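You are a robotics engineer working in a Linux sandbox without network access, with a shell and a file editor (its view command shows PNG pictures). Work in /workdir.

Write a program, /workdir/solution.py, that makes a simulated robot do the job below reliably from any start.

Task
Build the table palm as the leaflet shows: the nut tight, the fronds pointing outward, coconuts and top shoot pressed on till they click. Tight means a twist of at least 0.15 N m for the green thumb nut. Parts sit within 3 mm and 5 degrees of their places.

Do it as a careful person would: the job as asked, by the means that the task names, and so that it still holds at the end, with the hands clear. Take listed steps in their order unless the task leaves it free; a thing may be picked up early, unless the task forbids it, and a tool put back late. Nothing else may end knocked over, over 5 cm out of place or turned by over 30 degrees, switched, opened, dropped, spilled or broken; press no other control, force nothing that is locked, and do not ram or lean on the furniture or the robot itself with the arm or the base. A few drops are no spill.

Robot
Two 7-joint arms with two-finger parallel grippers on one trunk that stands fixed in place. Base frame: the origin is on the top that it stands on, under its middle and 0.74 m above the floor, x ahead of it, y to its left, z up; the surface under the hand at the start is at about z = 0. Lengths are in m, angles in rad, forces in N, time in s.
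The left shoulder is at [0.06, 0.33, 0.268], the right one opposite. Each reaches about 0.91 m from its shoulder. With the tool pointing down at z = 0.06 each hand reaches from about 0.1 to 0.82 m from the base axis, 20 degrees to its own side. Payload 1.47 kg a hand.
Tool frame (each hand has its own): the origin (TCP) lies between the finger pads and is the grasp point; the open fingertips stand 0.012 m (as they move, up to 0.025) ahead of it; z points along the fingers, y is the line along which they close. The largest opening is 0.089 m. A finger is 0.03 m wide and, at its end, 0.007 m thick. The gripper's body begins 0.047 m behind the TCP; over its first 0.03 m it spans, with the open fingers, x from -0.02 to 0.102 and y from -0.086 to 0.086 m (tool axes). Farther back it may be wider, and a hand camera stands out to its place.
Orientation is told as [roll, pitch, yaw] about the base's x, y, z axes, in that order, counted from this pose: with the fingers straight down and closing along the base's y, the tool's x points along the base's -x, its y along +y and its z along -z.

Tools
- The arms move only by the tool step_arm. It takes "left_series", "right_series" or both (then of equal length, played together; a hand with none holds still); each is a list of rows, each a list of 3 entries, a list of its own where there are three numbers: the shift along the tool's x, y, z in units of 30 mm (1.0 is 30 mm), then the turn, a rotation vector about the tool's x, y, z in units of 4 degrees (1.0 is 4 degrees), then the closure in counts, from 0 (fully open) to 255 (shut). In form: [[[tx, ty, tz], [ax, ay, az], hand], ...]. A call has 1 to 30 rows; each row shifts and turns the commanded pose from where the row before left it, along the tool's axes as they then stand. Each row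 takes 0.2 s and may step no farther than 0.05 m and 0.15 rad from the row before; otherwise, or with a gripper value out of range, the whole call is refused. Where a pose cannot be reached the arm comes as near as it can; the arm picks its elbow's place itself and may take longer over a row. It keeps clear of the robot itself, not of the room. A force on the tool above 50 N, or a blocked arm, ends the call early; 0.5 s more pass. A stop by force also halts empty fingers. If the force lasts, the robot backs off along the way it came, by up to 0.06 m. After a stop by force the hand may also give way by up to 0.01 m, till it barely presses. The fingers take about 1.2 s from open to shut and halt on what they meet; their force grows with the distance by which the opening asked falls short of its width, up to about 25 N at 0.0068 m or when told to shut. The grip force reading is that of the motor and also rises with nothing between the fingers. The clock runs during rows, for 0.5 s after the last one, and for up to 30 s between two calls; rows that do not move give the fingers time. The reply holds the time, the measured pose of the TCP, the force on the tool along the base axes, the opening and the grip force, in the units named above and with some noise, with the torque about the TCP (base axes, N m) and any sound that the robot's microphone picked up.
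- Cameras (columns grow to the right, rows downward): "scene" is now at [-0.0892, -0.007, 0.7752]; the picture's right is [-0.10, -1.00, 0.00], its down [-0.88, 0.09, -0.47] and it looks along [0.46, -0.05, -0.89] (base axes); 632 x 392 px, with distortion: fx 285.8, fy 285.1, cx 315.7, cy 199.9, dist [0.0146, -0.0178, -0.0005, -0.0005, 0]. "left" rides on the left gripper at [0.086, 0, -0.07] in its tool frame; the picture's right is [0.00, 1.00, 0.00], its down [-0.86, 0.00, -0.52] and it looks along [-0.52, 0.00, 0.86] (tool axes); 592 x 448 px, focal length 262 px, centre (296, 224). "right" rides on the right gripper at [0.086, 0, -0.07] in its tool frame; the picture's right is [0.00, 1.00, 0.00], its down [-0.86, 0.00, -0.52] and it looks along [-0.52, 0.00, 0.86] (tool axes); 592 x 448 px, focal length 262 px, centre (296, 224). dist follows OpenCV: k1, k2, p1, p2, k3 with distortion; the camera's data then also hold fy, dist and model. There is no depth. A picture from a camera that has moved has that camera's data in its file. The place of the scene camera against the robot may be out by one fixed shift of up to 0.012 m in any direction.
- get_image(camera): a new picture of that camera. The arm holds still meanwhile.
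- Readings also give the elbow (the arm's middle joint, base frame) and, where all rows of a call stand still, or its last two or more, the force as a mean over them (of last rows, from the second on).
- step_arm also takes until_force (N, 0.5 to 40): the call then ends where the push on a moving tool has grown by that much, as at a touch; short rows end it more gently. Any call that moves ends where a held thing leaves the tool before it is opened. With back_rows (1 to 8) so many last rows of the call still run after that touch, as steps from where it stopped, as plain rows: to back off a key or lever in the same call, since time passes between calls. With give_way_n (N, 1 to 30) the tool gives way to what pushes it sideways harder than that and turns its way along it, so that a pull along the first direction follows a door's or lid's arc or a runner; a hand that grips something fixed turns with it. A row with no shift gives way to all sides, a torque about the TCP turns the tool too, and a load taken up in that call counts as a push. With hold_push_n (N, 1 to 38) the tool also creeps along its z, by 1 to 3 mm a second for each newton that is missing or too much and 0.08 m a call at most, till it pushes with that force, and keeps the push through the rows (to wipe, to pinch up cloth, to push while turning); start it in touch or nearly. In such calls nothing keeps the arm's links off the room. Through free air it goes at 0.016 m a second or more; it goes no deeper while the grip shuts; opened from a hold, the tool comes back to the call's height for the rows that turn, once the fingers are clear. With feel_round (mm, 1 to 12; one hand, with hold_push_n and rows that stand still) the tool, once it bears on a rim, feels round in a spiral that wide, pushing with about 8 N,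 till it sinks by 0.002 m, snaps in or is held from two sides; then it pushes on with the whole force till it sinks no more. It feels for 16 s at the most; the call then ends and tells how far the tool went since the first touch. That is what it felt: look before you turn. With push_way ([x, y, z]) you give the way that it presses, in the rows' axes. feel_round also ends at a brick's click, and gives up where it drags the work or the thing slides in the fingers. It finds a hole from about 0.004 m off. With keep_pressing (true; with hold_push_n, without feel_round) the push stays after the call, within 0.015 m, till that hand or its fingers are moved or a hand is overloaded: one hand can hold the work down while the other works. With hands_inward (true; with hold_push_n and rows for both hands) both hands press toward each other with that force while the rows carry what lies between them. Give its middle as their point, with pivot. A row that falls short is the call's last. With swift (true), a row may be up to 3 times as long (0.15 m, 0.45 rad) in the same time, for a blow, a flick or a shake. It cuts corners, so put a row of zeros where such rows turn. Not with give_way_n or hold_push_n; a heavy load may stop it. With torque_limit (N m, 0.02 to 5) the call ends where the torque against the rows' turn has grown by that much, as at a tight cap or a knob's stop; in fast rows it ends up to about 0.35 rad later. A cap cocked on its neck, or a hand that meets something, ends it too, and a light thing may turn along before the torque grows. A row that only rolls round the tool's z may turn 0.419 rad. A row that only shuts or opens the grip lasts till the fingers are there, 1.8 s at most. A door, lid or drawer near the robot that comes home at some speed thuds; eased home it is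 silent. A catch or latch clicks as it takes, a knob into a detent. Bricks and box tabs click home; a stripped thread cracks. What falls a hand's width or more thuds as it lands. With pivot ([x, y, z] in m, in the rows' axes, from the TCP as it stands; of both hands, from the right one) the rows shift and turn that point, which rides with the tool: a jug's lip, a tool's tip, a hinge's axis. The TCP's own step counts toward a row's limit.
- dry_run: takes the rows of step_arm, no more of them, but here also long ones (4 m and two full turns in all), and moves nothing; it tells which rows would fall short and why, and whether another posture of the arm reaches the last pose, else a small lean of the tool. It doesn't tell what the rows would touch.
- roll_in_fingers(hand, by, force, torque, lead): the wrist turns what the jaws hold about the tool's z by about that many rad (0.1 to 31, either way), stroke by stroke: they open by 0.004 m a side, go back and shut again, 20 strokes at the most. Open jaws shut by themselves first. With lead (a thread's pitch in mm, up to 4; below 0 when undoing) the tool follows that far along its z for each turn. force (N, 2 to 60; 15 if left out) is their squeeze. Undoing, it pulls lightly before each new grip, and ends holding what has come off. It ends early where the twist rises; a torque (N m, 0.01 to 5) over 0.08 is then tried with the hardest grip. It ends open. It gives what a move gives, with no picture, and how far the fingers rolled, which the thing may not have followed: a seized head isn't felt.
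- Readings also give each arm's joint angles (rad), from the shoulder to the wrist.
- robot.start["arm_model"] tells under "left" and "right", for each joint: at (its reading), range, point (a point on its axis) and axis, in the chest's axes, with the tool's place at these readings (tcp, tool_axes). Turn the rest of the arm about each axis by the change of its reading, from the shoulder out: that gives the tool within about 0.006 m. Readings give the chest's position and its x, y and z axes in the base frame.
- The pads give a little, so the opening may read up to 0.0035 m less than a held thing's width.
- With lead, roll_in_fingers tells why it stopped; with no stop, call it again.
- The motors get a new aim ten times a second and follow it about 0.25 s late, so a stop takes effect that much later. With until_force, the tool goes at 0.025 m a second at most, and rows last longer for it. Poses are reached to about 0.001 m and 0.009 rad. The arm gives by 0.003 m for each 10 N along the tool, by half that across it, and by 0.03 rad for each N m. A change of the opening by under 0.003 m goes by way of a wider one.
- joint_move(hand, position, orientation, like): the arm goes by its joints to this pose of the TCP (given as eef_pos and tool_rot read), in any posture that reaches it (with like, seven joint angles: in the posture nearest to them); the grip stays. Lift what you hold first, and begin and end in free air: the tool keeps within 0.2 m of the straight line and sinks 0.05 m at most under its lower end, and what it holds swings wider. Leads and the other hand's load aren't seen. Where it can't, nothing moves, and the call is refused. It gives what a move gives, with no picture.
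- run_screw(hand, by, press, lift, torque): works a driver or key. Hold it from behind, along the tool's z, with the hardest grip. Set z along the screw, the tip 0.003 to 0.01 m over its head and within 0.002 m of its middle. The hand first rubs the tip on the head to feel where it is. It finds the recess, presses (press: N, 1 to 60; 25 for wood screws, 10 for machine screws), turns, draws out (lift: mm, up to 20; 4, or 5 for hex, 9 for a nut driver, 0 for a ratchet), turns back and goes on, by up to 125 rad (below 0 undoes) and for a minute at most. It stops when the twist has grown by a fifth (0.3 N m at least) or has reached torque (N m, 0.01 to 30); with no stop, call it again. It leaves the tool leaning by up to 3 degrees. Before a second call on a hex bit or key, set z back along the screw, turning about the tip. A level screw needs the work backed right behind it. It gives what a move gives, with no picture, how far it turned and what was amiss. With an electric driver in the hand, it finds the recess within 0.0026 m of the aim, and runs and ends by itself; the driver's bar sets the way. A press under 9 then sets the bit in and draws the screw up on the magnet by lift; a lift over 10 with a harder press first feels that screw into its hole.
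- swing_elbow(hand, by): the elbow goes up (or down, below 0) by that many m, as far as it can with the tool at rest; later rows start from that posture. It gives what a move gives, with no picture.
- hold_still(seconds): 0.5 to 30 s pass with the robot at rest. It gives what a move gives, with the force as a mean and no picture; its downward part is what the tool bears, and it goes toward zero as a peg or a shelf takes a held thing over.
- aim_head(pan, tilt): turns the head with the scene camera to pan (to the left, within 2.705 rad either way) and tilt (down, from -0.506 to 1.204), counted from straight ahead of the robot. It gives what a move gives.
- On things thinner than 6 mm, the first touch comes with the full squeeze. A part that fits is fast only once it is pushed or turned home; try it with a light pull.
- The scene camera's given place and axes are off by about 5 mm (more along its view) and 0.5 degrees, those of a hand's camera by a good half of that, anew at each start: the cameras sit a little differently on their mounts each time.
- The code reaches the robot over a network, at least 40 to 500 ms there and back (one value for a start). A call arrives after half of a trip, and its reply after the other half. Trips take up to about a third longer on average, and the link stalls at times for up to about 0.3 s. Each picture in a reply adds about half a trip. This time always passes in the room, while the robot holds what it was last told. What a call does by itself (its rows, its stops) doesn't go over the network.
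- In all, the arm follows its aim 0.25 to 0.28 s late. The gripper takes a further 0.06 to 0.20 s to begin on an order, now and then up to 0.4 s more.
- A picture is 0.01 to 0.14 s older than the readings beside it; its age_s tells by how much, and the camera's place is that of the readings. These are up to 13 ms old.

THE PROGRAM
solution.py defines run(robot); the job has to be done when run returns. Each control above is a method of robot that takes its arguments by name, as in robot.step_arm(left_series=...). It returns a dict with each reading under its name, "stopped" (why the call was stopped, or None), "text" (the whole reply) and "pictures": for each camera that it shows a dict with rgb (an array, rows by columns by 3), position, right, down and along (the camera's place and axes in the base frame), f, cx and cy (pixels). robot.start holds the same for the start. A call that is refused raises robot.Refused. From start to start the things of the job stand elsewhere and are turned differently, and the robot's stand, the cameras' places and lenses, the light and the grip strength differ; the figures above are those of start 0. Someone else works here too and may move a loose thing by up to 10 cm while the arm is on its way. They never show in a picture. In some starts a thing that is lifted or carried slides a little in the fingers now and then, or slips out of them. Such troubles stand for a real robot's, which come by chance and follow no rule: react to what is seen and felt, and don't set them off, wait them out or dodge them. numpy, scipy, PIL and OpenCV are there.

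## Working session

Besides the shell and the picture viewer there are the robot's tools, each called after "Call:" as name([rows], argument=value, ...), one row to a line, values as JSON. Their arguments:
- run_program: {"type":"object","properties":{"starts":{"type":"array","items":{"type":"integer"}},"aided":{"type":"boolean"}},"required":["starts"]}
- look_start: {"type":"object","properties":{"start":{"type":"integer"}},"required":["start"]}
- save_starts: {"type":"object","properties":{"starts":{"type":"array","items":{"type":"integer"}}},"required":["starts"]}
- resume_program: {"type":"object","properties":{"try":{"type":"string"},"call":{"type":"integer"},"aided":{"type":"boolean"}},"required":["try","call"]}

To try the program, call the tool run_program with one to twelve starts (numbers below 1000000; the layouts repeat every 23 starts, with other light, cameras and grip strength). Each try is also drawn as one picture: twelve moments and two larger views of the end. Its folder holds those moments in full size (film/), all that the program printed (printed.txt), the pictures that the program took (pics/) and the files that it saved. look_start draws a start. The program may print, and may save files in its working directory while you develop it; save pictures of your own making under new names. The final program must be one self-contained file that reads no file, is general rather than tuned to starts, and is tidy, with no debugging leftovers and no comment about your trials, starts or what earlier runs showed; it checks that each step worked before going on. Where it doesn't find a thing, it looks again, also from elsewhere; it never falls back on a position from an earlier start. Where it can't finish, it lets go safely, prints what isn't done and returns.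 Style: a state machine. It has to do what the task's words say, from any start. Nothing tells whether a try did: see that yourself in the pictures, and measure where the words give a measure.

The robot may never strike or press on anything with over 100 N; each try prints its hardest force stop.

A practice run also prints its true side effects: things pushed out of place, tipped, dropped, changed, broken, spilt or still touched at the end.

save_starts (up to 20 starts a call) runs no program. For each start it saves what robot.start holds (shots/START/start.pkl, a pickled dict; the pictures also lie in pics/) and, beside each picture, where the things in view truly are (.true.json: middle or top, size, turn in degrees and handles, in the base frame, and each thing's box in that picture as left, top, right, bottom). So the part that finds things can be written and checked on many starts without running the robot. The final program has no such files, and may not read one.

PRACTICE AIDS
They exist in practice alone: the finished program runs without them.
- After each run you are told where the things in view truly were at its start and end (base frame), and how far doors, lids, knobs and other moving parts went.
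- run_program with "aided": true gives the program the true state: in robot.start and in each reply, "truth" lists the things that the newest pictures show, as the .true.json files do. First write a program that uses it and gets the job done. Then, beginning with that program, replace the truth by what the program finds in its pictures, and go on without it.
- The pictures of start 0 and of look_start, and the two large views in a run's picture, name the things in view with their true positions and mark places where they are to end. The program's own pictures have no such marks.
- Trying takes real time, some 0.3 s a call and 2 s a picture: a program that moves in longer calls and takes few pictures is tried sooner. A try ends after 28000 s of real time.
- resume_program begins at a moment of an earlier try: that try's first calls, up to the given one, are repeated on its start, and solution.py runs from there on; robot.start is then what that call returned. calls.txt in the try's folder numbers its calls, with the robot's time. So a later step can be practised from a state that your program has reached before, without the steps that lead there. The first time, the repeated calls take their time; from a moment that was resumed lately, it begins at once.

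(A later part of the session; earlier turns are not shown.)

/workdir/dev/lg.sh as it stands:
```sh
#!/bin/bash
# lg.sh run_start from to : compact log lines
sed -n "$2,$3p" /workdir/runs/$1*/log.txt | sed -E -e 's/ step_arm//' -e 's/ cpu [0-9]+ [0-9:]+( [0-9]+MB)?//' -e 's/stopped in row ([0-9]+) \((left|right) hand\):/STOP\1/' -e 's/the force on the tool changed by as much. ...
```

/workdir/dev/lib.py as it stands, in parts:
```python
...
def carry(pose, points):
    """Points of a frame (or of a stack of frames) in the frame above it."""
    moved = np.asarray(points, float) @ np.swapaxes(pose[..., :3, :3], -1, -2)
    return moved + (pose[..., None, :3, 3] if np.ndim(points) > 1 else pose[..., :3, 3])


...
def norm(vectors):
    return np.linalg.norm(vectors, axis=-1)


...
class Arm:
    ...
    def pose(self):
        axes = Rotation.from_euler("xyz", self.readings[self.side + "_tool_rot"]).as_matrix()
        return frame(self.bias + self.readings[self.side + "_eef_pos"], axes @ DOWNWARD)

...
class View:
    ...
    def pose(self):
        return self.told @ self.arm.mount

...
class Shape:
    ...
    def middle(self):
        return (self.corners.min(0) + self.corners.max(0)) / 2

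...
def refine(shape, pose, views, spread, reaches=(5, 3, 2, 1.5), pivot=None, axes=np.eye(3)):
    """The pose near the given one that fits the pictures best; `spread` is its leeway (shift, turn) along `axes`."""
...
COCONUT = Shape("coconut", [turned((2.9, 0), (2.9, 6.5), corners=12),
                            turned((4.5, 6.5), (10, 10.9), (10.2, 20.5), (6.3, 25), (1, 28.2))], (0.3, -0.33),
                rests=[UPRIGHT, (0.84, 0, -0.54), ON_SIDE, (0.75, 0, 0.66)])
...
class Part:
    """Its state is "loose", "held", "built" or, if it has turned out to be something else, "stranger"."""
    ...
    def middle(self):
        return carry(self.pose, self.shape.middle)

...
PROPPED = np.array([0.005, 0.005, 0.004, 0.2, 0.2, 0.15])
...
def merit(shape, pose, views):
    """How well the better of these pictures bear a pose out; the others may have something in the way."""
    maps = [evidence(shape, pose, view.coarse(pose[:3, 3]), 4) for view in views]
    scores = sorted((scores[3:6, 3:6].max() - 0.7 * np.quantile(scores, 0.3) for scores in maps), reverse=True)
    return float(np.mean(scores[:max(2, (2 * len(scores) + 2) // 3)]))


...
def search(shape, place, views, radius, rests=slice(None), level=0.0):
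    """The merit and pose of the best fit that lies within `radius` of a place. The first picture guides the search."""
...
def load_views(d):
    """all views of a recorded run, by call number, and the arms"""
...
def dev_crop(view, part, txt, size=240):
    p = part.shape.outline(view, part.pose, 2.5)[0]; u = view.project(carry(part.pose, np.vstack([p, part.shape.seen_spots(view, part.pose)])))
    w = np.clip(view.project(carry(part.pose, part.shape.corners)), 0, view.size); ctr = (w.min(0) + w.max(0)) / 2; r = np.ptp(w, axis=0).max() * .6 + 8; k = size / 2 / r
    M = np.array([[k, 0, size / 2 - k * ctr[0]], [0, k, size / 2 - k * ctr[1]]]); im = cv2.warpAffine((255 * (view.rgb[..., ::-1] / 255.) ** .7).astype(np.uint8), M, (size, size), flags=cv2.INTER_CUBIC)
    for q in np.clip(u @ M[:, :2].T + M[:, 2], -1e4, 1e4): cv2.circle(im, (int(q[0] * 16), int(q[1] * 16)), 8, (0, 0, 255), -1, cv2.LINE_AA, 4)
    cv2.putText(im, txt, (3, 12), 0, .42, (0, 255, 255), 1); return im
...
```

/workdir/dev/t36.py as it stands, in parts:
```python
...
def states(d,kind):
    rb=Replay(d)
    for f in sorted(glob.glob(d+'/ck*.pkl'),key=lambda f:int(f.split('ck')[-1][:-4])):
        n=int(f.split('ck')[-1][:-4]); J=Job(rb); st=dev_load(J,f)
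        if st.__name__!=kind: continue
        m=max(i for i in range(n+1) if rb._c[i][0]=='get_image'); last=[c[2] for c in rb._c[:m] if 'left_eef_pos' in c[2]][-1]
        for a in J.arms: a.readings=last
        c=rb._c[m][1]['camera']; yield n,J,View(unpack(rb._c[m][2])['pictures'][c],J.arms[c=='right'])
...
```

View /workdir/runs/028_start191/film.png

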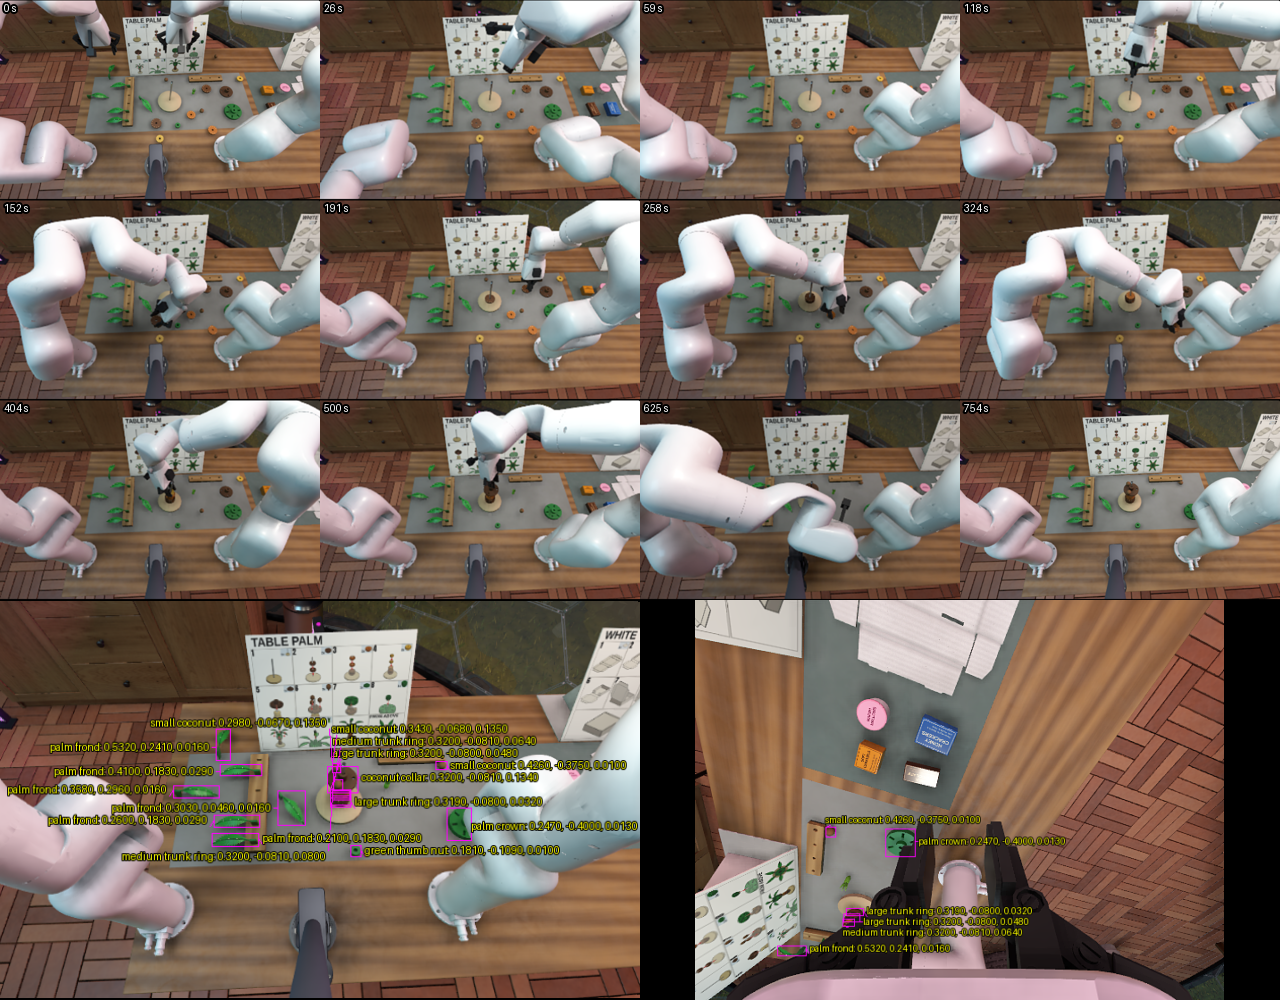

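```bash
cd /workdir/dev; grep -an "TROUBLE\|^== seek\|^== survey\|^found" ../runs/028_start193/log.txt | tail -n +21 | cut -c1-110 | head -40; n=$(grep -an "did not go in" ../runs/028_start193/log.txt | head -1 | cut -d: -f1); ./lg.sh 028_start193 $((n-75)) $((n+5)) 170 | grep -v "^ #.*n1 "
```

```text
44:found top shoot 0.32 [ 289. -466.   22.] tilt 0
251:!! TROUBLE Setback('the small ring is not as it was seen')
307:== seek small ring  call 252 cpu 61 22:27:03 117MB
315:found small ring 1.17 [  97. -143.    8.] tilt 0
340:!! TROUBLE Setback('stopped on the way')
347:== seek small ring  call 288 cpu 65 22:27:39 117MB
352:found small ring 1.17 [ 276. -163.    8.] tilt 0
546:!! TROUBLE Setback('the part did not come up')
553:== seek coconut  call 445 cpu 97 22:31:34 115MB
565:found coconut 0.37 [ 587. -319.   10.] tilt 90
643:!! TROUBLE Setback('the part did not go in')
678:!! TROUBLE Setback('no click')
746:!! TROUBLE Setback('no click')
811:!! TROUBLE Setback('no click')
873:!! TROUBLE Setback('no click')
933:!! TROUBLE Setback('no click')
960:!! TROUBLE Setback('the grip failed')
1019:!! TROUBLE Setback('no click')
1078:!! TROUBLE Setback('no click')
1191:!! TROUBLE Setback('no click')
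1202:== seek coconut  call 933 cpu 161 22:47:21 120MB
1204:found coconut 0.32 [-10. 303.  12.] tilt 131
1215:found coconut 0.3 [691. 425.  10.] tilt 57
1221:found coconut 0.26 [ 467. -329.   10.] tilt 90
1230:found coconut 0.06 [ 531. -185.   10.] tilt 57
1236:== survey coconut  call 968 cpu 164 22:48:18 104MB
1257:found coconut 0.39 [-47.  35.  12.] tilt 131
1267:found coconut 0.34 [702.  97.  10.] tilt 90
1273:found coconut 0.34 [  506. -1130.    10.] tilt 90
1280:== survey coconut  call 1044 cpu 191 22:50:47 115MB
1303:found coconut 0.35 [  507. -1134.    10.] tilt 90
1311:found coconut 0.35 [ 226. -556.   14.] tilt 0
1317:found coconut 0.31 [ 466. -328.   10.] tilt 90
1323:== survey coconut  call 1122 cpu 212 22:52:48 115MB
1347:found coconut 0.37 [ -36. -303.   10.] tilt 57
1358:found coconut 0.34 [ 226. -553.   14.] tilt 0
 #478 771.5 r n24 [0.5905 -0.2959 0.0736] F[-0.1 -0.1 0.5] M[-0.01 0.0 -0.02] g0.0278/0 
locate 0.43 survey 0.37
== plan coconut call 479
== take coconut call 479
step take:r 4.9 b75/0 > put down:r 4.5 b75/0 > take:r 3.2 a-10/-7 > mount:r 0.4 a-10/-7 open 34 at [ 579. -308. 9.] tool [-50. -12. 0.] out [0. 0. 0.04]
 #482 776.9 r n14 [0.5915 -0.3239 0.0701] F[-0.5 -0.3 -0.7] M[-0.01 -0.01 0.01] g0.0340/0 
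hover 0.52
 refit [ 0.1 -0.3 -0.5 -0.7 -0.3 0.4]
 #484 779.7 {uf: 5} r n10 [0.5925 -0.3242 0.0345] F[-0.1 -0.6 -0.1] M[0.02 -0.01 -0.02] g0.0340/0 
 #485 780.9 {uf: 5} r n3 [0.5916 -0.324 0.0305] F[-0.5 -1.1 -0.6] M[-0.01 0.01 0.0] g0.0340/0 
gap 20.7 of 20.4 [-0.4 0. 0.8 2.1 4.2 -0.3]
in hand 0.36/0.36/0.00 [ 0.3 -0.1 0.4 0. 1.6 -0. ]
== lift coconut call 488
 #489 785.1 r n6 [0.5913 -0.3254 0.0698] F[-0.4 0.6 0.0] M[-0.02 0.02 0.0] g0.0207/27 
 #490 788.7 r n15 [0.5913 -0.3254 0.0698] F[-0.2 0.3 0.2] M[-0.01 0.01 0.02] g0.0207/27 
load [-0.05 -0.06 0.1]
in hand 0.56/0.57/0.36 [-0.2 -0. 0.5 -0. 1.8 -0. ]
== proceed coconut call 491
step put down:r 4.5 b75/0 > take:r 3.2 a-10/-7 > mount:r 0.4 a-10/-7 open 34 at [ 364. -276. 3.] tool [-100. 18. 0.] out None
== put_down coconut call 491
 #493 793.1 r n16 [0.3647 -0.2847 0.0567] F[-0.4 0.4 0.5] M[0.0 0.0 -0.03] g0.0207/27 
in hand 0.60/0.64/0.36 [ 0.2 -0.1 1.1 -0. 2.2 -0.1]
 #495 795.1 {uf: 3} r n6 [0.3629 -0.2827 0.0377] F[0.3 0.1 0.6] M[-0.03 -0.02 -0.01] g0.0207/27 
 #496 796.3 {uf: 3} r n3 [0.3626 -0.2828 0.0333] F[-0.9 -0.4 -0.2] M[-0.01 -0.02 0.01] g0.0207/27 
 #497 798.0 {uf: 2} r n6 [0.3635 -0.2831 0.0306] F[-0.6 0.6 0.0] M[0.02 0.01 0.01] g0.0207/27 STOP5 the force on the tool changed by as muc 
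 #499 800.2 r n3 [0.3626 -0.2819 0.0428] F[0.6 0.3 -0.1] M[-0.03 0.02 -0.01] g0.0283/0 
 #500 801.8 r n5 [0.3626 -0.2821 0.0705] F[0.5 0.2 -0.5] M[-0.02 0.01 0.0] g0.0281/0 
== choose coconut call 500
== locate coconut call 500
 #502 805.0 r n9 [0.5318 -0.3073 0.1268] F[-0.2 -1.2 0.2] M[0.02 0.03 0.0] g0.0281/0 
 #505 809.5 r n18 [0.4715 -0.2108 0.0844] F[-1.1 0.9 -0.5] M[-0.01 0.03 0.01] g0.0281/0 
locate 0.36 survey 0.41
== plan coconut call 506
== take coconut call 506
step take:r 2.0 a10/7 > mount:r 0.5 a10/7 open 34 at [ 531. -270. 6.] tool [-79. -47. -0.] out [-0.0001 -0. 0.04 ]
 #509 816.2 r n21 [0.5359 -0.2956 0.0734] F[-0.6 0.5 -0.3] M[0.04 -0.01 0.02] g0.0341/0 
hover 0.54
 refit [ 0.2 -0.5 0.9 -1.3 -0.4 0.2]
 #511 818.8 {uf: 5} r n9 [0.5355 -0.2939 0.0408] F[0.1 0.2 0.3] M[-0.01 -0.01 0.02] g0.0341/0 
 #512 820.0 {uf: 5} r n3 [0.5361 -0.2942 0.0365] F[0.8 0.1 0.3] M[0.01 0.03 -0.03] g0.0342/0 
gap 20.2 of 20.4 [-0.2 -0.1 -0. 1.4 0.4 -0.4]
in hand 0.45/0.43/0.00 [-0.1 -0.2 1.2 -0. 0.2 0. ]
== lift coconut call 515
 #516 824.2 r n6 [0.5371 -0.2947 0.0762] F[0.6 0.2 -0.7] M[-0.01 0.01 0.02] g0.0202/27 
 #517 827.8 r n15 [0.5371 -0.2947 0.0762] F[0.6 -0.8 0.0] M[0.01 -0.02 0.0] g0.0202/27 
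load [-0.07 0.05 -0.07]
in hand 0.48/0.46/0.45 [ 0.1 -0. 0.1 -0. 0.6 -0. ]
== proceed coconut call 518
step mount:r 0.5 a10/7 open 34 at [344. -37. 121.] tool [150. 10. 0.] out None
== bring coconut call 518
 #520 834.8 r n30 [0.424 -0.0993 0.2306] F[0.4 -0.1 -0.2] M[0.0 0.0 0.01] g0.0202/27 
 #521 838.2 r n14 [0.3557 -0.0452 0.1962] F[-0.5 0.4 -0.2] M[0.01 0.01 -0.01] g0.0202/26 
in hand 0.56/0.56/0.45 [ 0. -0. 0.3 -0. 0.3 -0. ]
target 0.56/0.55 [ 0.3 -0.4 -0. -0. 0. 0.1]
 #523 840.5 {uf: 5} r n7 [0.3542 -0.0425 0.1729] F[0.2 -1.1 -0.2] M[-0.01 -0.06 -0.01] g0.0202/27 
 #524 841.7 {uf: 5} r n3 [0.3538 -0.0415 0.1699] F[-1.0 0.3 -0.8] M[0.02 0.03 0.0] g0.0202/27 
== enter coconut call 524
over seat [ 0. 0.5 11.6 1.5 -7.2 6.9]
 #525 844.5 {uf: 4} r n11 [0.3542 -0.0422 0.158] F[-1.0 -0.3 0.0] M[-0.01 0.04 0.01] g0.0202/27 STOP11 the force on the tool changed by as mu 
 sunk [ 0.4 -0.1 -0.3 2.5 -5.5 6.9]
entered at peck 0 [0. 0.]
== seat coconut call 525
 #526 846.1 {uf: 4} r n5 [0.3546 -0.0418 0.1579] F[-0.6 -0.5 1.3] M[0.03 0.05 -0.01] g0.0202/27 STOP5 the force on the tool changed by as muc 
 sunk [ 0.8 0.3 -0.4 2.5 -5.5 6.9]
 #527 848.3 {uf: 10} r n8 [0.3557 -0.0413 0.1563] F[-0.8 -0.4 6.4] M[0.08 0.15 -0.01] g0.0202/27 
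 sunk [ 1.9 1. -2. 7.8 -6.2 8. ]
== back_out coconut call 527
 #528 850.7 r n9 [0.3558 -0.0416 0.1901] F[0.1 -0.3 -0.2] M[0.01 -0.01 -0.02] g0.0202/26 
!! TROUBLE Setback('the part did not go in')
== recover coconut call 528
 #529 851.7 r n2 [0.3557 -0.0416 0.1898] F[0.8 -0.3 -0.2] M[-0.01 0.01 0.0] g0.0202/26 
== proceed coconut call 529
step mount:r 2.2 a10/7 open 34 at [312. -5. 121.] tool [-75. 10. -0.] out None
== bring coconut call 529
```

```bash
cd /workdir/dev; export OMP_NUM_THREADS=1; cat show.py; python3 show.py 028_start193 440 575 6; n=$(grep -an "did not go in" ../runs/028_start193/log.txt | head -1 | cut -d: -f1); ./lg.sh 028_start193 $((n+4)) $((n+105)) 170 | grep -v "^ #.*n1 "
```

```text
import sys,glob,cv2,numpy as np
d=glob.glob('/workdir/runs/%s*'%sys.argv[1])[0]; a,b=(int(x) for x in sys.argv[2:4]); cols=int(sys.argv[4]) if len(sys.argv)>4 else 8
ims=[cv2.imread(f) for f in sorted(glob.glob(d+'/show/*.png')) if a<=int(f.split('/')[-1][:4])<=b]; print(len(ims)); ims=ims[:cols*6]
while len(ims)%cols: ims.append(ims[0]*0)
cv2.imwrite('/workdir/v/a.png',np.vstack([np.hstack(ims[i:i+cols]) for i in range(0,len(ims),cols)]))
24
step mount:r 2.2 a10/7 open 34 at [312. -5. 121.] tool [-75. 10. -0.] out None
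== bring coconut call 529
 #531 858.5 r n30 [0.3141 -0.0002 0.24] F[0.1 0.4 0.2] M[0.03 -0.02 0.01] g0.0202/27 
 #532 860.5 r n7 [0.309 0.0026 0.1952] F[-0.6 -0.5 -0.4] M[0.0 -0.01 -0.01] g0.0202/28 
in hand 0.45/0.44/0.45 [-0.1 -0. 0.1 -0.1 -0.1 0.1]
target 0.63/0.61 [-0.5 0.5 -0. -0. 0. -3.1]
 #534 862.8 {uf: 5} r n7 [0.3105 0.0053 0.1723] F[-0.3 0.2 -0.2] M[0.01 -0.02 0.05] g0.0202/27 
 #535 864.0 {uf: 5} r n3 [0.3105 0.005 0.1694] F[-0.1 1.0 0.3] M[0.01 0.0 -0.02] g0.0202/27 
== enter coconut call 535
over seat [ 0.9 0.1 11.1 0.3 -3. -1.9]
 #536 867.1 {uf: 4} r n11 [0.3095 0.005 0.1566] F[-0.1 -0.5 2.4] M[0.0 0.02 0.03] g0.0202/27 STOP11 the force on the tool changed by as mu 
 sunk [-0.1 0.1 -1.7 1.5 -3.7 -3.8]
entered at peck 0 [0. 0.]
== seat coconut call 536
 #537 868.4 {uf: 4} r n4 [0.3093 0.0058 0.1566] F[-1.2 0.7 0.2] M[-0.01 -0.02 -0.02] g0.0202/27 STOP4 the force on the tool changed by as muc 
 sunk [-0.3 0.9 -1.7 1.5 -3.7 -3.8]
 #538 870.5 {uf: 10} r n7 [0.3101 0.0069 0.156] F[-0.6 0.3 1.5] M[-0.04 0.01 0.0] g0.0200/27 STOP7 the force on the tool changed by as muc 
 sunk [ 0.6 1.9 -2.3 -1.6 -7.6 -4.2]
 #540 872.7 r n3 [0.31 0.007 0.1681] F[-0.2 -0.3 0.1] M[0.01 0.0 -0.02] g0.0280/0 
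 #541 874.3 r n5 [0.3105 0.006 0.1949] F[-0.6 -0.1 0.7] M[0.0 -0.02 0.01] g0.0274/0 
== check coconut call 541
sighting coconut 0.43 [ 0. 0.7 -1. 0.2 -0.2 -0.2]
== press coconut call 542
 #545 881.1 r n23 [0.3144 -0.0017 0.1939] F[0.2 0.9 -0.1] M[0.02 0.0 0.0] g0.0000/22 
 #546 882.8 {uf: 5} r n5 [0.3157 -0.0027 0.1816] F[0.5 -0.3 -0.4] M[-0.02 0.02 0.0] g0.0000/22 
 #547 884.0 {uf: 5} r n3 [0.3151 -0.0007 0.1778] F[-0.5 0.5 -0.1] M[0.01 -0.01 -0.01] g0.0000/22 
 #548 886.8 {uf: 15} r n11 [0.3164 -0.0001 0.1702] F[-0.9 2.2 12.6] M[0.01 0.08 0.0] g0.0000/22 
 #549 888.4 {uf: 30} r n5 [0.3183 0.0025 0.1695] F[0.2 2.1 18.3] M[0.02 0.08 0.0] g0.0000/21 
 #550 891.4 r n12 [0.3163 -0.0028 0.2041] F[-0.1 0.1 -0.6] M[-0.02 0.02 0.0] g0.0000/22 
!! TROUBLE Setback('no click')
== recover coconut call 550
== choose coconut call 550
== locate coconut call 550
 #552 895.4 r n8 [0.319 0.0018 0.4006] F[-0.6 -0.1 -0.1] M[0.04 0.01 -0.01] g0.0000/22 
 #553 898.7 joint_move {'hand': 'right' 'position': [0.21779492093521668 -0.7626041058208065 0.4008974797786936] 'orientation': [0.0 0.0 1.9198621771937623] 'like': [-1.2
 #554 901.7 joint_move {'hand': 'left' 'position': [0.30105411494423345 -0.013735611726472467 0.39975490305434647] 'orientation': [0.0 0.0 2.722713633111155] 'like': [0.9
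 #556 904.5 l n10 [0.2852 0.0059 0.1921] F[0.2 0.4 0.7] M[0.02 -0.01 -0.03] g0.0428/0 
 #559 908.5 l n16 [0.3255 0.0193 0.1929] F[-0.8 0.3 0.3] M[-0.01 0.01 -0.01] g0.0428/0 
locate 0.33 survey 0.36
== plan coconut call 560
== take coconut call 560
step take:l 5.2 a-10/0 > mount:l 1.6 a-10/0 open 34 at [313. -5. 121.] tool [-60. -6. -5.] out [-0.0032 -0.0018 0.0398]
 #563 916.3 l n15 [0.3088 -0.0084 0.1988] F[-0.6 0.1 0.3] M[-0.04 0.03 -0.02] g0.0337/0 
hover 0.32
 refit [-0.1 -0.3 -0.1 -0.8 0.3 -1.6]
 #565 919.1 {uf: 5} l n10 [0.3118 -0.0069 0.162] F[0.0 -1.1 0.4] M[0.06 0.02 -0.06] g0.0337/0 
 #566 920.5 {uf: 5} l n4 [0.31 -0.0078 0.1558] F[-0.8 -0.1 -0.2] M[-0.01 -0.03 0.0] g0.0337/0 
gap 20.5 of 20.4 [-0.7 -1. -1.3 3.9 0.1 1.9]
in hand 0.18/0.17/0.00 [-0.6 0.2 -0.2 0. -0.9 -0. ]
== lift coconut call 569
 #570 925.1 l n6 [0.3069 -0.0095 0.1963] F[-0.4 -0.7 -0.3] M[-0.01 0.01 -0.02] g0.0205/27 
 #571 928.7 l n15 [0.3069 -0.0094 0.1961] F[0.2 0.1 0.3] M[0.0 0.01 0.01] g0.0205/27 
load [0.06 0.1 -0.1]
in hand 0.43/0.42/0.18 [ 0.4 -0.4 -0.2 0.2 1.9 -0.2]
== proceed coconut call 572
step mount:l 2.2 a-10/0 open 34 at [344. -37. 121.] tool [-15. -10. -0.] out None
== bring coconut call 572
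 #574 932.2 l n12 [0.3458 -0.0361 0.1944] F[-0.2 0.4 0.0] M[-0.01 0.0 0.02] g0.0205/26 
in hand 0.42/0.38/0.18 [-0.1 0. 0.2 0. -1.5 -0. ]
target 0.69/0.60 [ 1.1 -1.1 -0. -0. 0. 8.3]
== proceed coconut call 575
step mount:l 2.2 a-10/0 open 34 at [345. -33. 121.] tool [ -7. -10. -0.] out None
== bring coconut call 575
 #577 934.5 l n6 [0.3447 -0.0336 0.1936] F[0.5 0.1 0.6] M[-0.02 0.02 0.02] g0.0205/27 
in hand 0.45/0.42/0.18 [-0. 0. 0.4 -0. -2.5 0. ]
target 0.73/0.73 [ 1.3 -1. -0. -0. -0. 0.1]
 #579 936.8 {uf: 5} l n7 [0.348 -0.0328 0.1709] F[-0.6 -0.2 0.3] M[0.0 0.01 -0.02] g0.0205/27 
 #580 938.0 {uf: 5} l n3 [0.3499 -0.033 0.1664] F[-0.2 0.5 -1.0] M[0.01 -0.01 0.03] g0.0205/27 
== enter coconut call 580
over seat [ 1.3 0.2 10.8 2.8 -1.9 -3.2]
 #581 940.8 {uf: 4} l n11 [0.3487 -0.0328 0.1552] F[-0.3 -1.2 0.9] M[0.0 0.01 -0.01] g0.0205/27 STOP11 the force on the tool changed by as muc 
 sunk [ 0.1 0.4 -0.4 2.8 -1.9 -3.2]
entered at peck 0 [0. 0.]
== seat coconut call 581
 #582 942.2 {uf: 4} l n5 [0.3489 -0.0332 0.155] F[1.0 -0.1 1.3] M[0.02 0.02 0.02] g0.0205/27 STOP4 force
 sunk [ 0.4 0.1 -0.6 4.7 -2.1 -3.6]
 #583 944.3 {uf: 10} l n8 [0.3496 -0.0339 0.1543] F[-0.3 0.3 1.1] M[-0.02 0.0 0.01] g0.0205/26 STOP8 force
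 sunk [ 1.1 -0.6 -1.3 4.7 -2.1 -3.6]
 #585 946.5 l n3 [0.3488 -0.0344 0.1661] F[-1.1 -0.3 0.2] M[-0.01 -0.01 0.0] g0.0279/0 
 #586 948.1 l n5 [0.3493 -0.0342 0.1929] F[0.6 0.7 0.4] M[0.01 0.01 -0.03] g0.0279/0 
== check coconut call 586
sighting coconut 0.41 [-0.2 -0.4 0.9 -0.2 -0.2 0.3]
== press coconut call 587
 #589 951.0 l n9 [0.3223 0.0029 0.3995] F[0.9 0.0 0.3] M[0.02 -0.01 -0.03] g0.0279/0 
 #590 954.7 joint_move {'hand': 'left' 'position': [0.21715870761072004 0.7626411256774365 0.39956137753081594] 'orientation': [0.0 0.0 -1.919862177193762] 'like': [-1.22
 #592 959.2 joint_move {'hand': 'right' 'position': [0.35103820619107795 -0.027083909388549012 0.4008974797786936] 'orientation': [0.0 0.0 -1.8325957145940457] 'like': [0
 #594 961.9 r n10 [0.3453 -0.0334 0.1931] F[-0.1 1.0 -0.1] M[-0.03 0.0 0.0] g0.0000/22 
 #595 963.5 {uf: 5} r n5 [0.3453 -0.0333 0.1816] F[-0.2 -0.7 -0.2] M[0.01 0.04 0.0] g0.0000/21 
 #596 964.7 {uf: 5} r n3 [0.3447 -0.0327 0.1788] F[0.3 -1.1 0.0] M[0.02 -0.01 0.01] g0.0000/22 
 #597 967.5 {uf: 15} r n11 [0.3462 -0.0296 0.1708] F[-2.2 1.2 10.9] M[0.0 0.11 0.02] g0.0000/22 
 #598 969.1 {uf: 30} r n5 [0.3469 -0.0291 0.1701] F[-4.0 0.8 17.9] M[-0.06 0.17 0.01] g0.0000/21 
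 #599 972.1 r n12 [0.3476 -0.033 0.2052] F[0.3 -0.5 0.4] M[0.02 0.01 0.0] g0.0000/22 
!! TROUBLE Setback('no click')
== recover coconut call 599
== choose coconut call 599
```

View /workdir/v/a.png

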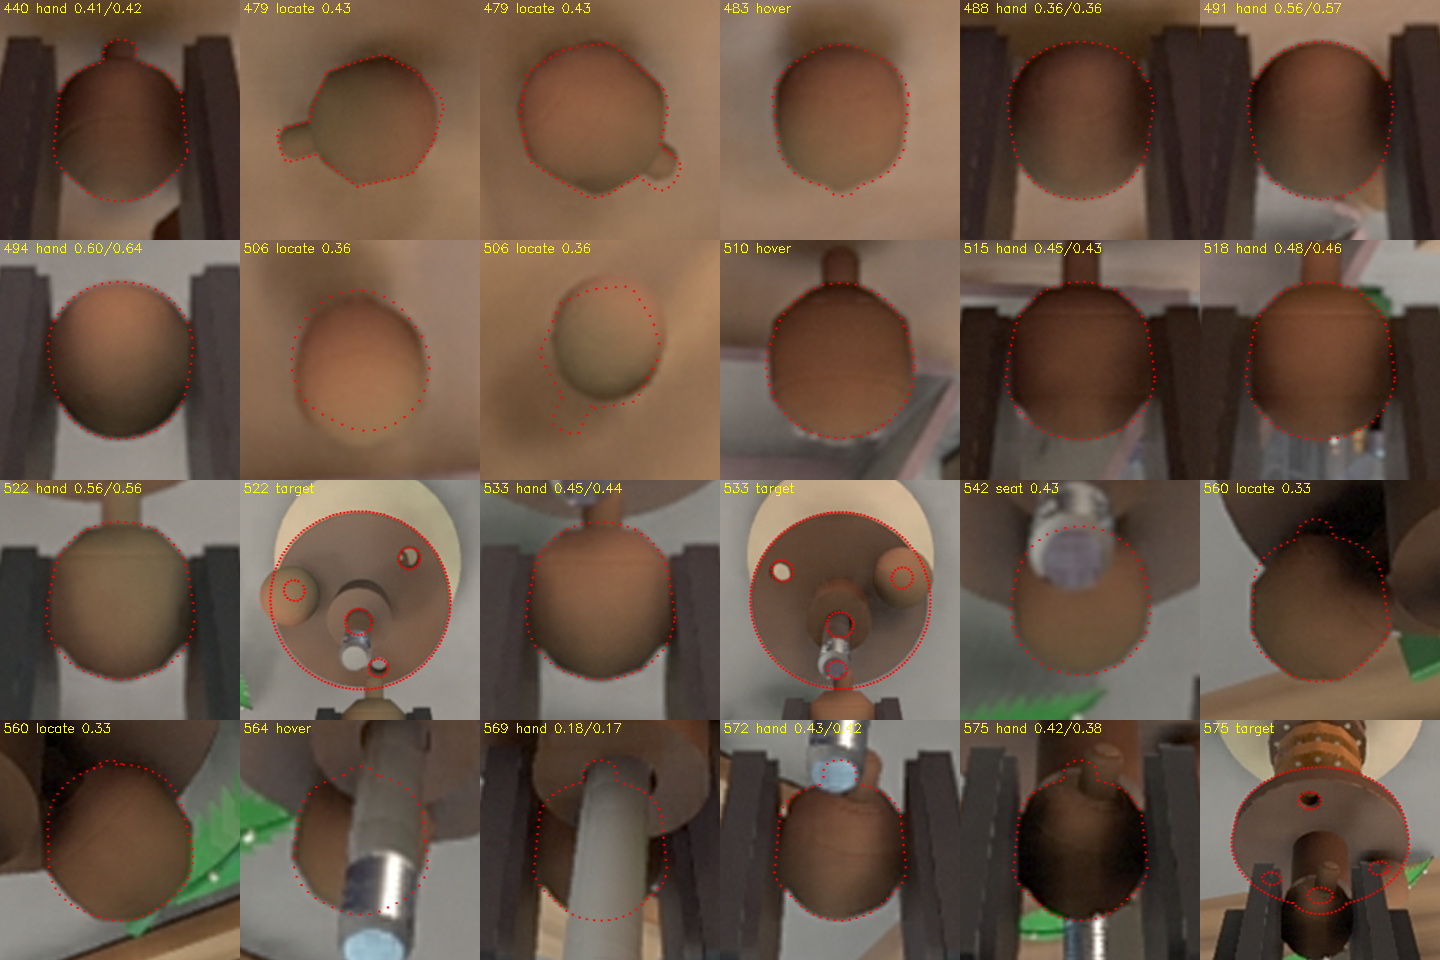

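```bash
cd /workdir/dev; export OMP_NUM_THREADS=1; grep -a "found coconut" ../runs/028_start193/log.txt | head -5; ./lg.sh 028_start193 520 566 170 | grep -v "^ #.*n1 "; cat src/e_fit.py; ls ../runs/028_start193/pics | grep "^50[0-9].*png\|^51[0-9].*png"
```

```text
found coconut 0.64 [449.  86.  14.] tilt 0
found coconut 0.49 [ 573. -306.   14.] tilt 0
found coconut 0.41 [ 533. -282.   14.] tilt 0
found coconut 0.37 [ 587. -319.   10.] tilt 90
found coconut 0.32 [-10. 303.  12.] tilt 131
 #421 691.3 r n3 [0.3024 -0.0484 0.1673] F[-0.1 0.7 -0.2] M[0.02 -0.01 -0.05] g0.0275/0 
 #422 692.9 r n5 [0.3029 -0.0487 0.1936] F[0.2 0.1 0.3] M[-0.03 0.0 0.01] g0.0275/0 
== check coconut call 422
sighting coconut 0.28 [ 0.3 -0.2 -1.5 0.1 0.2 -0. ]
== choose coconut call 423
== locate coconut call 423
 #425 699.2 r n22 [0.5693 -0.3046 0.0989] F[-0.1 -0.6 -0.3] M[-0.02 0.01 0.02] g0.0275/0 
 #428 706.1 r n30 [0.6068 -0.3301 0.1059] F[0.2 0.3 0.3] M[0.02 -0.03 0.0] g0.0275/0 
 #429 707.3 r n3 [0.6064 -0.331 0.0623] F[-0.1 -0.3 1.0] M[0.01 0.02 -0.02] g0.0275/0 
locate 0.54 survey 0.49
== plan coconut call 430
== take coconut call 430
step take:r 1.3 a-10/0 > mount:r 0.7 a-10/0 open 34 at [ 574. -306. 0.] tool [-48. -10. 0.] out [0. 0. 0.04]
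 #433 716.1 r n30 [0.5779 -0.3093 0.1157] F[0.7 0.3 -0.2] M[-0.03 0.06 0.01] g0.0343/0 
 #434 717.3 r n3 [0.578 -0.3091 0.0753] F[0.1 0.3 0.8] M[-0.01 -0.02 0.01] g0.0343/0 
hover 0.49
 refit [ 0. -0.1 -0. 0. -0. -2.7]
 #436 720.1 {uf: 5} r n10 [0.578 -0.3083 0.0421] F[-1.0 -0.3 -0.2] M[0.03 0.01 0.02] g0.0343/0 
 #437 721.5 {uf: 5} r n4 [0.5766 -0.3107 0.0375] F[-0.7 -0.6 0.3] M[0.02 -0.02 -0.01] g0.0343/0 
gap 21.1 of 20.4 [ 0.1 -1.2 0.4 4.6 -0.1 4.3]
in hand 0.41/0.42/0.00 [ 0.1 -0. 0.1 0.2 -0.3 -0.2]
== lift coconut call 440
 #441 725.7 r n6 [0.5762 -0.3096 0.0768] F[0.8 0.5 0.3] M[0.04 -0.02 -0.02] g0.0045/2 
!! TROUBLE Setback('the part did not come up')
== recover coconut call 441
 #442 726.6 r n2 [0.5758 -0.3096 0.0765] F[-0.4 0.0 0.1] M[-0.02 0.02 -0.02] g0.0000/22 STOP2 the held thing left the tool; the comma 
 #444 729.3 r n3 [0.5762 -0.3099 0.088] F[-0.2 0.0 -0.2] M[0.0 -0.03 -0.01] g0.0278/0 
 #445 730.9 r n5 [0.5763 -0.309 0.1165] F[-0.5 -0.1 -1.0] M[-0.01 0.0 0.0] g0.0278/0 
== choose coconut call 445
== seek coconut call 445
 #447 733.0 r n7 [0.5579 -0.2882 0.2383] F[-0.3 -0.1 -0.1] M[-0.02 0.03 0.0] g0.0278/0 
 #450 734.7 r n4 [0.5605 -0.3378 0.2358] F[-0.3 -0.8 0.7] M[0.03 -0.02 -0.01] g0.0278/0 
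 #453 736.6 r n5 [0.5088 -0.2934 0.2359] F[-0.3 -0.2 0.6] M[-0.03 -0.04 0.01] g0.0278/0 
 #456 741.1 r n9 [0.4782 -0.2017 0.1832] F[0.0 -0.2 -0.2] M[0.01 -0.02 0.01] g0.0278/0 
 #459 742.8 r n4 [0.4939 -0.2499 0.1842] F[-0.5 -0.7 -0.6] M[0.01 0.02 0.0] g0.0278/0 
 #462 744.6 r n5 [0.4315 -0.217 0.1836] F[-0.2 -0.2 -0.2] M[-0.02 -0.02 -0.03] g0.0278/0 
 #465 753.4 r n30 [0.51 -0.443 0.1841] F[0.2 1.1 0.2] M[0.02 -0.01 0.0] g0.0278/0 
 #466 754.8 r n4 [0.5306 -0.4476 0.1834] F[0.9 0.9 0.3] M[-0.03 -0.02 0.01] g0.0278/0 
 #469 756.4 r n4 [0.5175 -0.4966 0.1825] F[1.0 0.5 -0.4] M[-0.01 -0.01 0.0] g0.0278/0 
 #472 758.3 r n5 [0.4815 -0.4351 0.1835] F[-0.4 -0.2 0.0] M[-0.01 -0.04 -0.03] g0.0278/0 
== choose coconut call 473
found coconut 0.37 [ 587. -319. 10.] tilt 90
== locate coconut call 473

# ---------------------------------------------------------------- fitting shapes to pictures

@dataclass(eq=False)
class Shape:
    """A thing made of convex solids, with the rims of its holes (marks) and its white dots (spots).

    It looks the same after a turn of `period` about its z (0: after any); `rests` are the sides it can lie on."""
    name: str
    solids: list
    hue: tuple = (0, 0)
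    marks: list = field(default_factory=list)
    spots: np.ndarray = field(default_factory=lambda: np.zeros((0, 3)))
    period: float = 0.0
    rests: list = field(default_factory=list)

    @cached_property
    def corners(self):
        return np.vstack(self.solids)

    @cached_property
    def middle(self):
        return (self.corners.min(0) + self.corners.max(0)) / 2

    @cached_property
    def radius(self):
        return norm(self.corners - self.middle).max()

    @cached_property
    def faces(self):
        return [np.unique(ConvexHull(solid).equations.round(7), axis=0) for solid in self.solids]

    def resting(self, down):
        """The pose in which it lies on the table with `down` downward and its middle over the origin."""
        pose = frame(axes=Rotation.align_vectors([(0, 0, -1)], [down])[0].as_matrix())
        level = RACK_FLOOR * (down is IN_RACK) - carry(pose, self.corners)[:, 2].min()
        return shift(*-carry(pose, self.middle)[:2], level) @ pose

    @cached_property
    def lies(self):
        """For each of its rests, the poses that look different, a few degrees apart."""
        poses = []
        for down in self.rests:
            period = self.period if abs(down[2]) == 1 and not any(down[:2]) else 360 * DEG
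            step = min(0.0032 / self.radius + 3 * DEG, 20 * DEG)
            yaws = np.linspace(0, period, int(period / step) + 1, endpoint=False)
            poses.append([turn(z=yaw) @ self.resting(down) for yaw in yaws])
        return poses

    def likeness(self, hues):
        """How much each of these hues is like the thing's own, from 0 to 1."""
        own = np.array(self.hue, np.float32)
        strength = norm(own)
        along, across = hues @ own / strength, hues @ np.float32([own[1], -own[0]]) / strength
        askew = across / (0.07 + 0.22 * np.maximum(along, 0.5 * strength))
        return np.exp(-0.5 * askew ** 2) * np.interp((along + 0.08) / strength, [0.35, 0.65, 2.0, 3.0], [0, 1, 1, 0])

    def hides(self, points, eye):
        """Which points (in the shape's frame) the shape itself hides from the eye."""
        hidden = np.zeros(len(points), bool)
        for faces in self.faces:
            closing = (points - eye) @ faces[:, :3].T
            share = -(faces[:, :3] @ eye + faces[:, 3] + 0.3 * MM) / np.where(closing == 0, 1e-12, closing)
            enter = np.where(closing <= 0, share, -np.inf).max(1)
            leave = np.where(closing > 0, share, np.inf).min(1)
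            hidden |= (enter < leave) & (enter < 1) & (leave > 0)
        return hidden

    def outline(self, view, pose, spacing=1.5, marks=True):
        """Points along the silhouette and the visible marks, with their outward normals in the picture."""
        loops = [solid[cv2.convexHull(view.project(carry(pose, solid)).astype(np.float32), returnPoints=False)[:, 0]]
                 for solid in self.solids]
        outer = sum(map(len, loops))
        loops += self.marks if marks else []
        starts, ends = np.vstack(loops), np.vstack([np.roll(loop, -1, 0) for loop in loops])
        sides = view.project(carry(pose, ends)) - view.project(carry(pose, starts))
        lengths = np.minimum(norm(sides), 600)
        travelled = np.arange(spacing / 2, lengths.sum() - 1e-6, spacing)
        side = np.searchsorted(np.cumsum(lengths), travelled)
        share = 1 - (np.cumsum(lengths)[side] - travelled) / lengths[side]
        points = starts[side] + (ends - starts)[side] * share[:, None]
        normals = unit(sides[side] @ [[0, -1], [1, 0]])
        is_outer = side < outer
        keep = np.ones(len(points), bool)
        if len(self.solids) > 1 and len(points):
            covered = np.zeros(view.rgb.shape[:2], np.uint8)
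            for solid in self.solids:
                view.paint(covered, carry(pose, solid), 255)
            keep = ~is_outer | (sample(covered, view.project(carry(pose, points)) + 1.6 * normals) < 150)
        if not is_outer.all():
            keep[~is_outer] = ~self.hides(points[~is_outer], carry(inverse(pose), view.eye))
        return points[keep], normals[keep], is_outer[keep]

    def seen_spots(self, view, pose):
        if not len(self.spots):
            return self.spots
        spots = self.spots[~self.hides(self.spots, carry(inverse(pose), view.eye))]
        return spots[view.shows(view.project(carry(pose, spots)))]


def shifted(view, pixels, reach):
    """Flat indices of these pixels under every shift of up to `reach`."""
    width, height = view.size
    columns, rows = np.rint(pixels).astype(int).T[..., None] + np.arange(-reach, reach + 1)
    return np.clip(rows, 0, height - 1)[:, :, None] * width + np.clip(columns, 0, width - 1)[:, None, :]


def edge_evidence(view, likeness, pixels, normals, reach):
    """For each shift of an outline by up to `reach` pixels: how well it lies on edges with the right colour inside."""
    direction = np.rint(heading(normals) / (np.pi / 8)).astype(int) % 8
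    edges = view.edges.ravel()[shifted(view, pixels, reach) + direction[:, None, None] * view.size.prod()]
    inside = 255 if likeness is None else likeness.ravel()[shifted(view, pixels - 1.2 * normals, reach)]
    return (edges.astype(np.uint16) * inside).sum(0, dtype=np.int32) / 255 ** 2 / max(len(pixels), 1)


def evidence(shape, pose, view, reach, count=90):
    """How well the picture bears a pose out (0 to about 1), for each shift by up to `reach` pixels."""
    size = shape.radius * view.focal / max(view.local(carry(pose, shape.middle))[2], 0.03)
    points, normals, outer = shape.outline(view, pose, max(1.5, 6 * size / count))
    pixels = view.project(carry(pose, points))
    if not (outer & view.shows(pixels)).sum() > 0.25 * outer.sum():
        return np.zeros((2 * reach + 1,) * 2)
    outer, inner = outer & view.shows(pixels), ~outer & view.shows(pixels)
    total = edge_evidence(view, view.likeness(shape), pixels[outer], normals[outer], reach)
    if inner.sum() > 3:
        total *= 0.85 + 0.4 * edge_evidence(view, None, pixels[inner], normals[inner], reach)
    spots = shape.seen_spots(view, pose)
    if len(spots):
        brightness = view.sparkle.ravel()[shifted(view, view.project(carry(pose, spots)), reach)]
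        total *= 0.9 + 0.4 * np.clip(brightness / 5, 0, 1).mean(0)
    return total


def nearest_edges(view, pixels, normals, reach):
    """How far along each normal the likeliest edge lies, and how strong it is."""
    steps = np.arange(-reach - 0.75, reach + 0.76, 0.25)
    profiles = sample(view.colour, pixels[:, None] + normals[:, None] * steps[:, None])
    slopes, steps = norm(profiles[:, 4:] - profiles[:, :-4]), steps[2:-2]
    peaks = (slopes[:, 1:-1] >= slopes[:, 2:]) & (slopes[:, 1:-1] >= slopes[:, :-2])
    merit = peaks * np.sqrt(slopes[:, 1:-1]) * np.exp(-0.5 * (steps[1:-1] / reach) ** 2)
    best = merit.argmax(1) + 1
    before, here, after = (slopes[np.arange(len(pixels)), best + k] for k in (-1, 0, 1))
    offsets = steps[best] + 0.25 * np.clip((after - before) / (2 * (2 * here - before - after) + 1e-6), -1, 1)
    return offsets, here * (merit.max(1) > 0)


def matches(shape, pose, view, reach, free=None):
    """Points of the shape, the pixels that they belong at, the directions in which these hold, and weights."""
    free = view.free if free is None else free
    points, normals, _ = shape.outline(view, pose)
    found = [(np.zeros((0, 3)), np.zeros((0, 2)), np.zeros((0, 2)), np.zeros(0))]
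    if len(points):
        pixels = view.project(carry(pose, points))
        offsets, strength = nearest_edges(view, pixels, normals, reach)
        pixels = pixels + normals * offsets[:, None]
        found.append((points, pixels, normals, np.clip((strength - 2) / 10, 0, 1) * (sample(free, pixels) > 0)))
    spots = shape.seen_spots(view, pose)
    if len(spots) and len(view.white_spots):
        distances = norm(view.project(carry(pose, spots))[:, None] - view.white_spots)
        pixels, weights = view.white_spots[distances.argmin(1)], 3.0 * (distances.min(1) < reach + 0.5)
        found += [(spots, pixels, np.tile(axis, (len(spots), 1)), weights) for axis in np.eye(2)]
    return [np.concatenate(column) for column in zip(*found)]


def misfit(view, pose, match):
    points, pixels, normals, weights = match
    return np.sum((view.project(carry(pose, points)) - pixels) * normals, axis=1) * weights


def solve(residuals, start, spread, scale):
    """Robust least squares for changes whose likely sizes are `spread`, going on from `start`."""
    values = np.array(start, float)
    for _ in range(3):
        errors = residuals(values)
        slopes = np.column_stack([(residuals(values + step) - errors) / 1e-5 for step in 1e-5 * np.eye(len(values))])
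        slopes = slopes * spread
        weighted = slopes.T / (1 + (errors / scale) ** 2) / (4 * scale) ** 2
        normal = weighted @ slopes + np.eye(len(values))
        values -= spread * np.linalg.solve(normal, weighted @ errors + values / spread)
    return values


def refine(shape, pose, views, spread, reaches=(5, 3, 2, 1.5), pivot=None, axes=np.eye(3)):
    """The pose near the given one that fits the pictures best; `spread` is its leeway (shift, turn) along `axes`."""
    pivot = shift(*(shape.middle if pivot is None else pivot))
    start, back = pose @ pivot, inverse(pivot)
    change, spread = np.zeros(6), np.asarray(spread, float)

    def changed(values):
        return nudged(start, np.r_[axes @ values[:3], axes @ values[3:]]) @ back

    for reach in reaches:
        found = [matches(shape, changed(change), view, reach) for view in views]

        def residuals(values):
            trial = changed(values)
            return np.concatenate([misfit(view, trial, match) for view, match in zip(views, found)])

        change = solve(residuals, change, spread, reach / 5)
    return changed(change)
500_right.png
503_right.png
506_right.png
510_right.png
513_right.png
516_right.png
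```

```bash
cd /workdir/dev; export OMP_NUM_THREADS=1 OPENBLAS_NUM_THREADS=1; cat > w5.py <<'E'
from t36 import *
d='/workdir/runs/028_start193'
for n,J,v in states(d,'choose'):
    if n>=500: break
arms,V=load_views(d)
for k in V: V[k].arm=J.arms[V[k].arm.side=='right']
p=min(J.table.parts,key=lambda p:norm(p.middle[:2]-(.533,-.282))); print(p.pose.round(4))
ks=[k for k in V if 500<k<=510]; print(ks)
vs=[V[k] for k in ks[:2]]
ims=[]
for i in range(4):
    sc,q=search(COCONUT,p.middle,vs,0.015,slice(i,i+1)); print(i,sc,None if q is None else (carry(q,COCONUT.middle)*1000).round(1),None if q is None else (q[:3,2]).round(2))
    if q is not None: ims+=[dev_crop(V[k],Part(COCONUT,q),'%d %.2f'%(i,merit(COCONUT,q,[V[k]]))) for k in ks]
q=refine(COCONUT,p.pose,vs,PROPPED); print('own',merit(COCONUT,q,vs),(carry(q,COCONUT.middle)*1000).round(1),q[:3,2].round(2))
ims+=[dev_crop(V[k],Part(COCONUT,q),'own %.2f'%(merit(COCONUT,q,[V[k]]))) for k in ks]
while len(ims)%6: ims.append(ims[0]*0)
top=np.vstack([np.hstack(ims[i:i+6]) for i in range(0,len(ims),6)])
full=np.hstack([cv2.resize(V[k].rgb[...,::-1],(480,363)) for k in ks])
cv2.imwrite('../v/a.png',np.vstack([full,top]))
E
timeout 300 python3 w5.py
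```

```text
[[ 1.     -0.0059  0.0004  0.5328]
 [ 0.0059  1.     -0.0001 -0.2822]
 [-0.0004  0.0001  1.      0.    ]
 [ 0.      0.      0.      1.    ]]
[503, 506, 510]
0 0.407811702863606 [ 533.7 -283.    13.8] [ 0. -0.  1.]
1 0.3617489768611263 [ 533.8 -280.1   11. ] [ 0.18 -0.82  0.54]
2 0.32704561188309744 [ 535.4 -278.6   10.6] [-0.33 -0.94  0.  ]
3 0.30304653650189983 [ 533.4 -278.7   11.9] [ 0.15  0.74 -0.66]
own 0.4069652672490043 [ 533.7 -283.    13.9] [ 0.   -0.02  1.  ]
```

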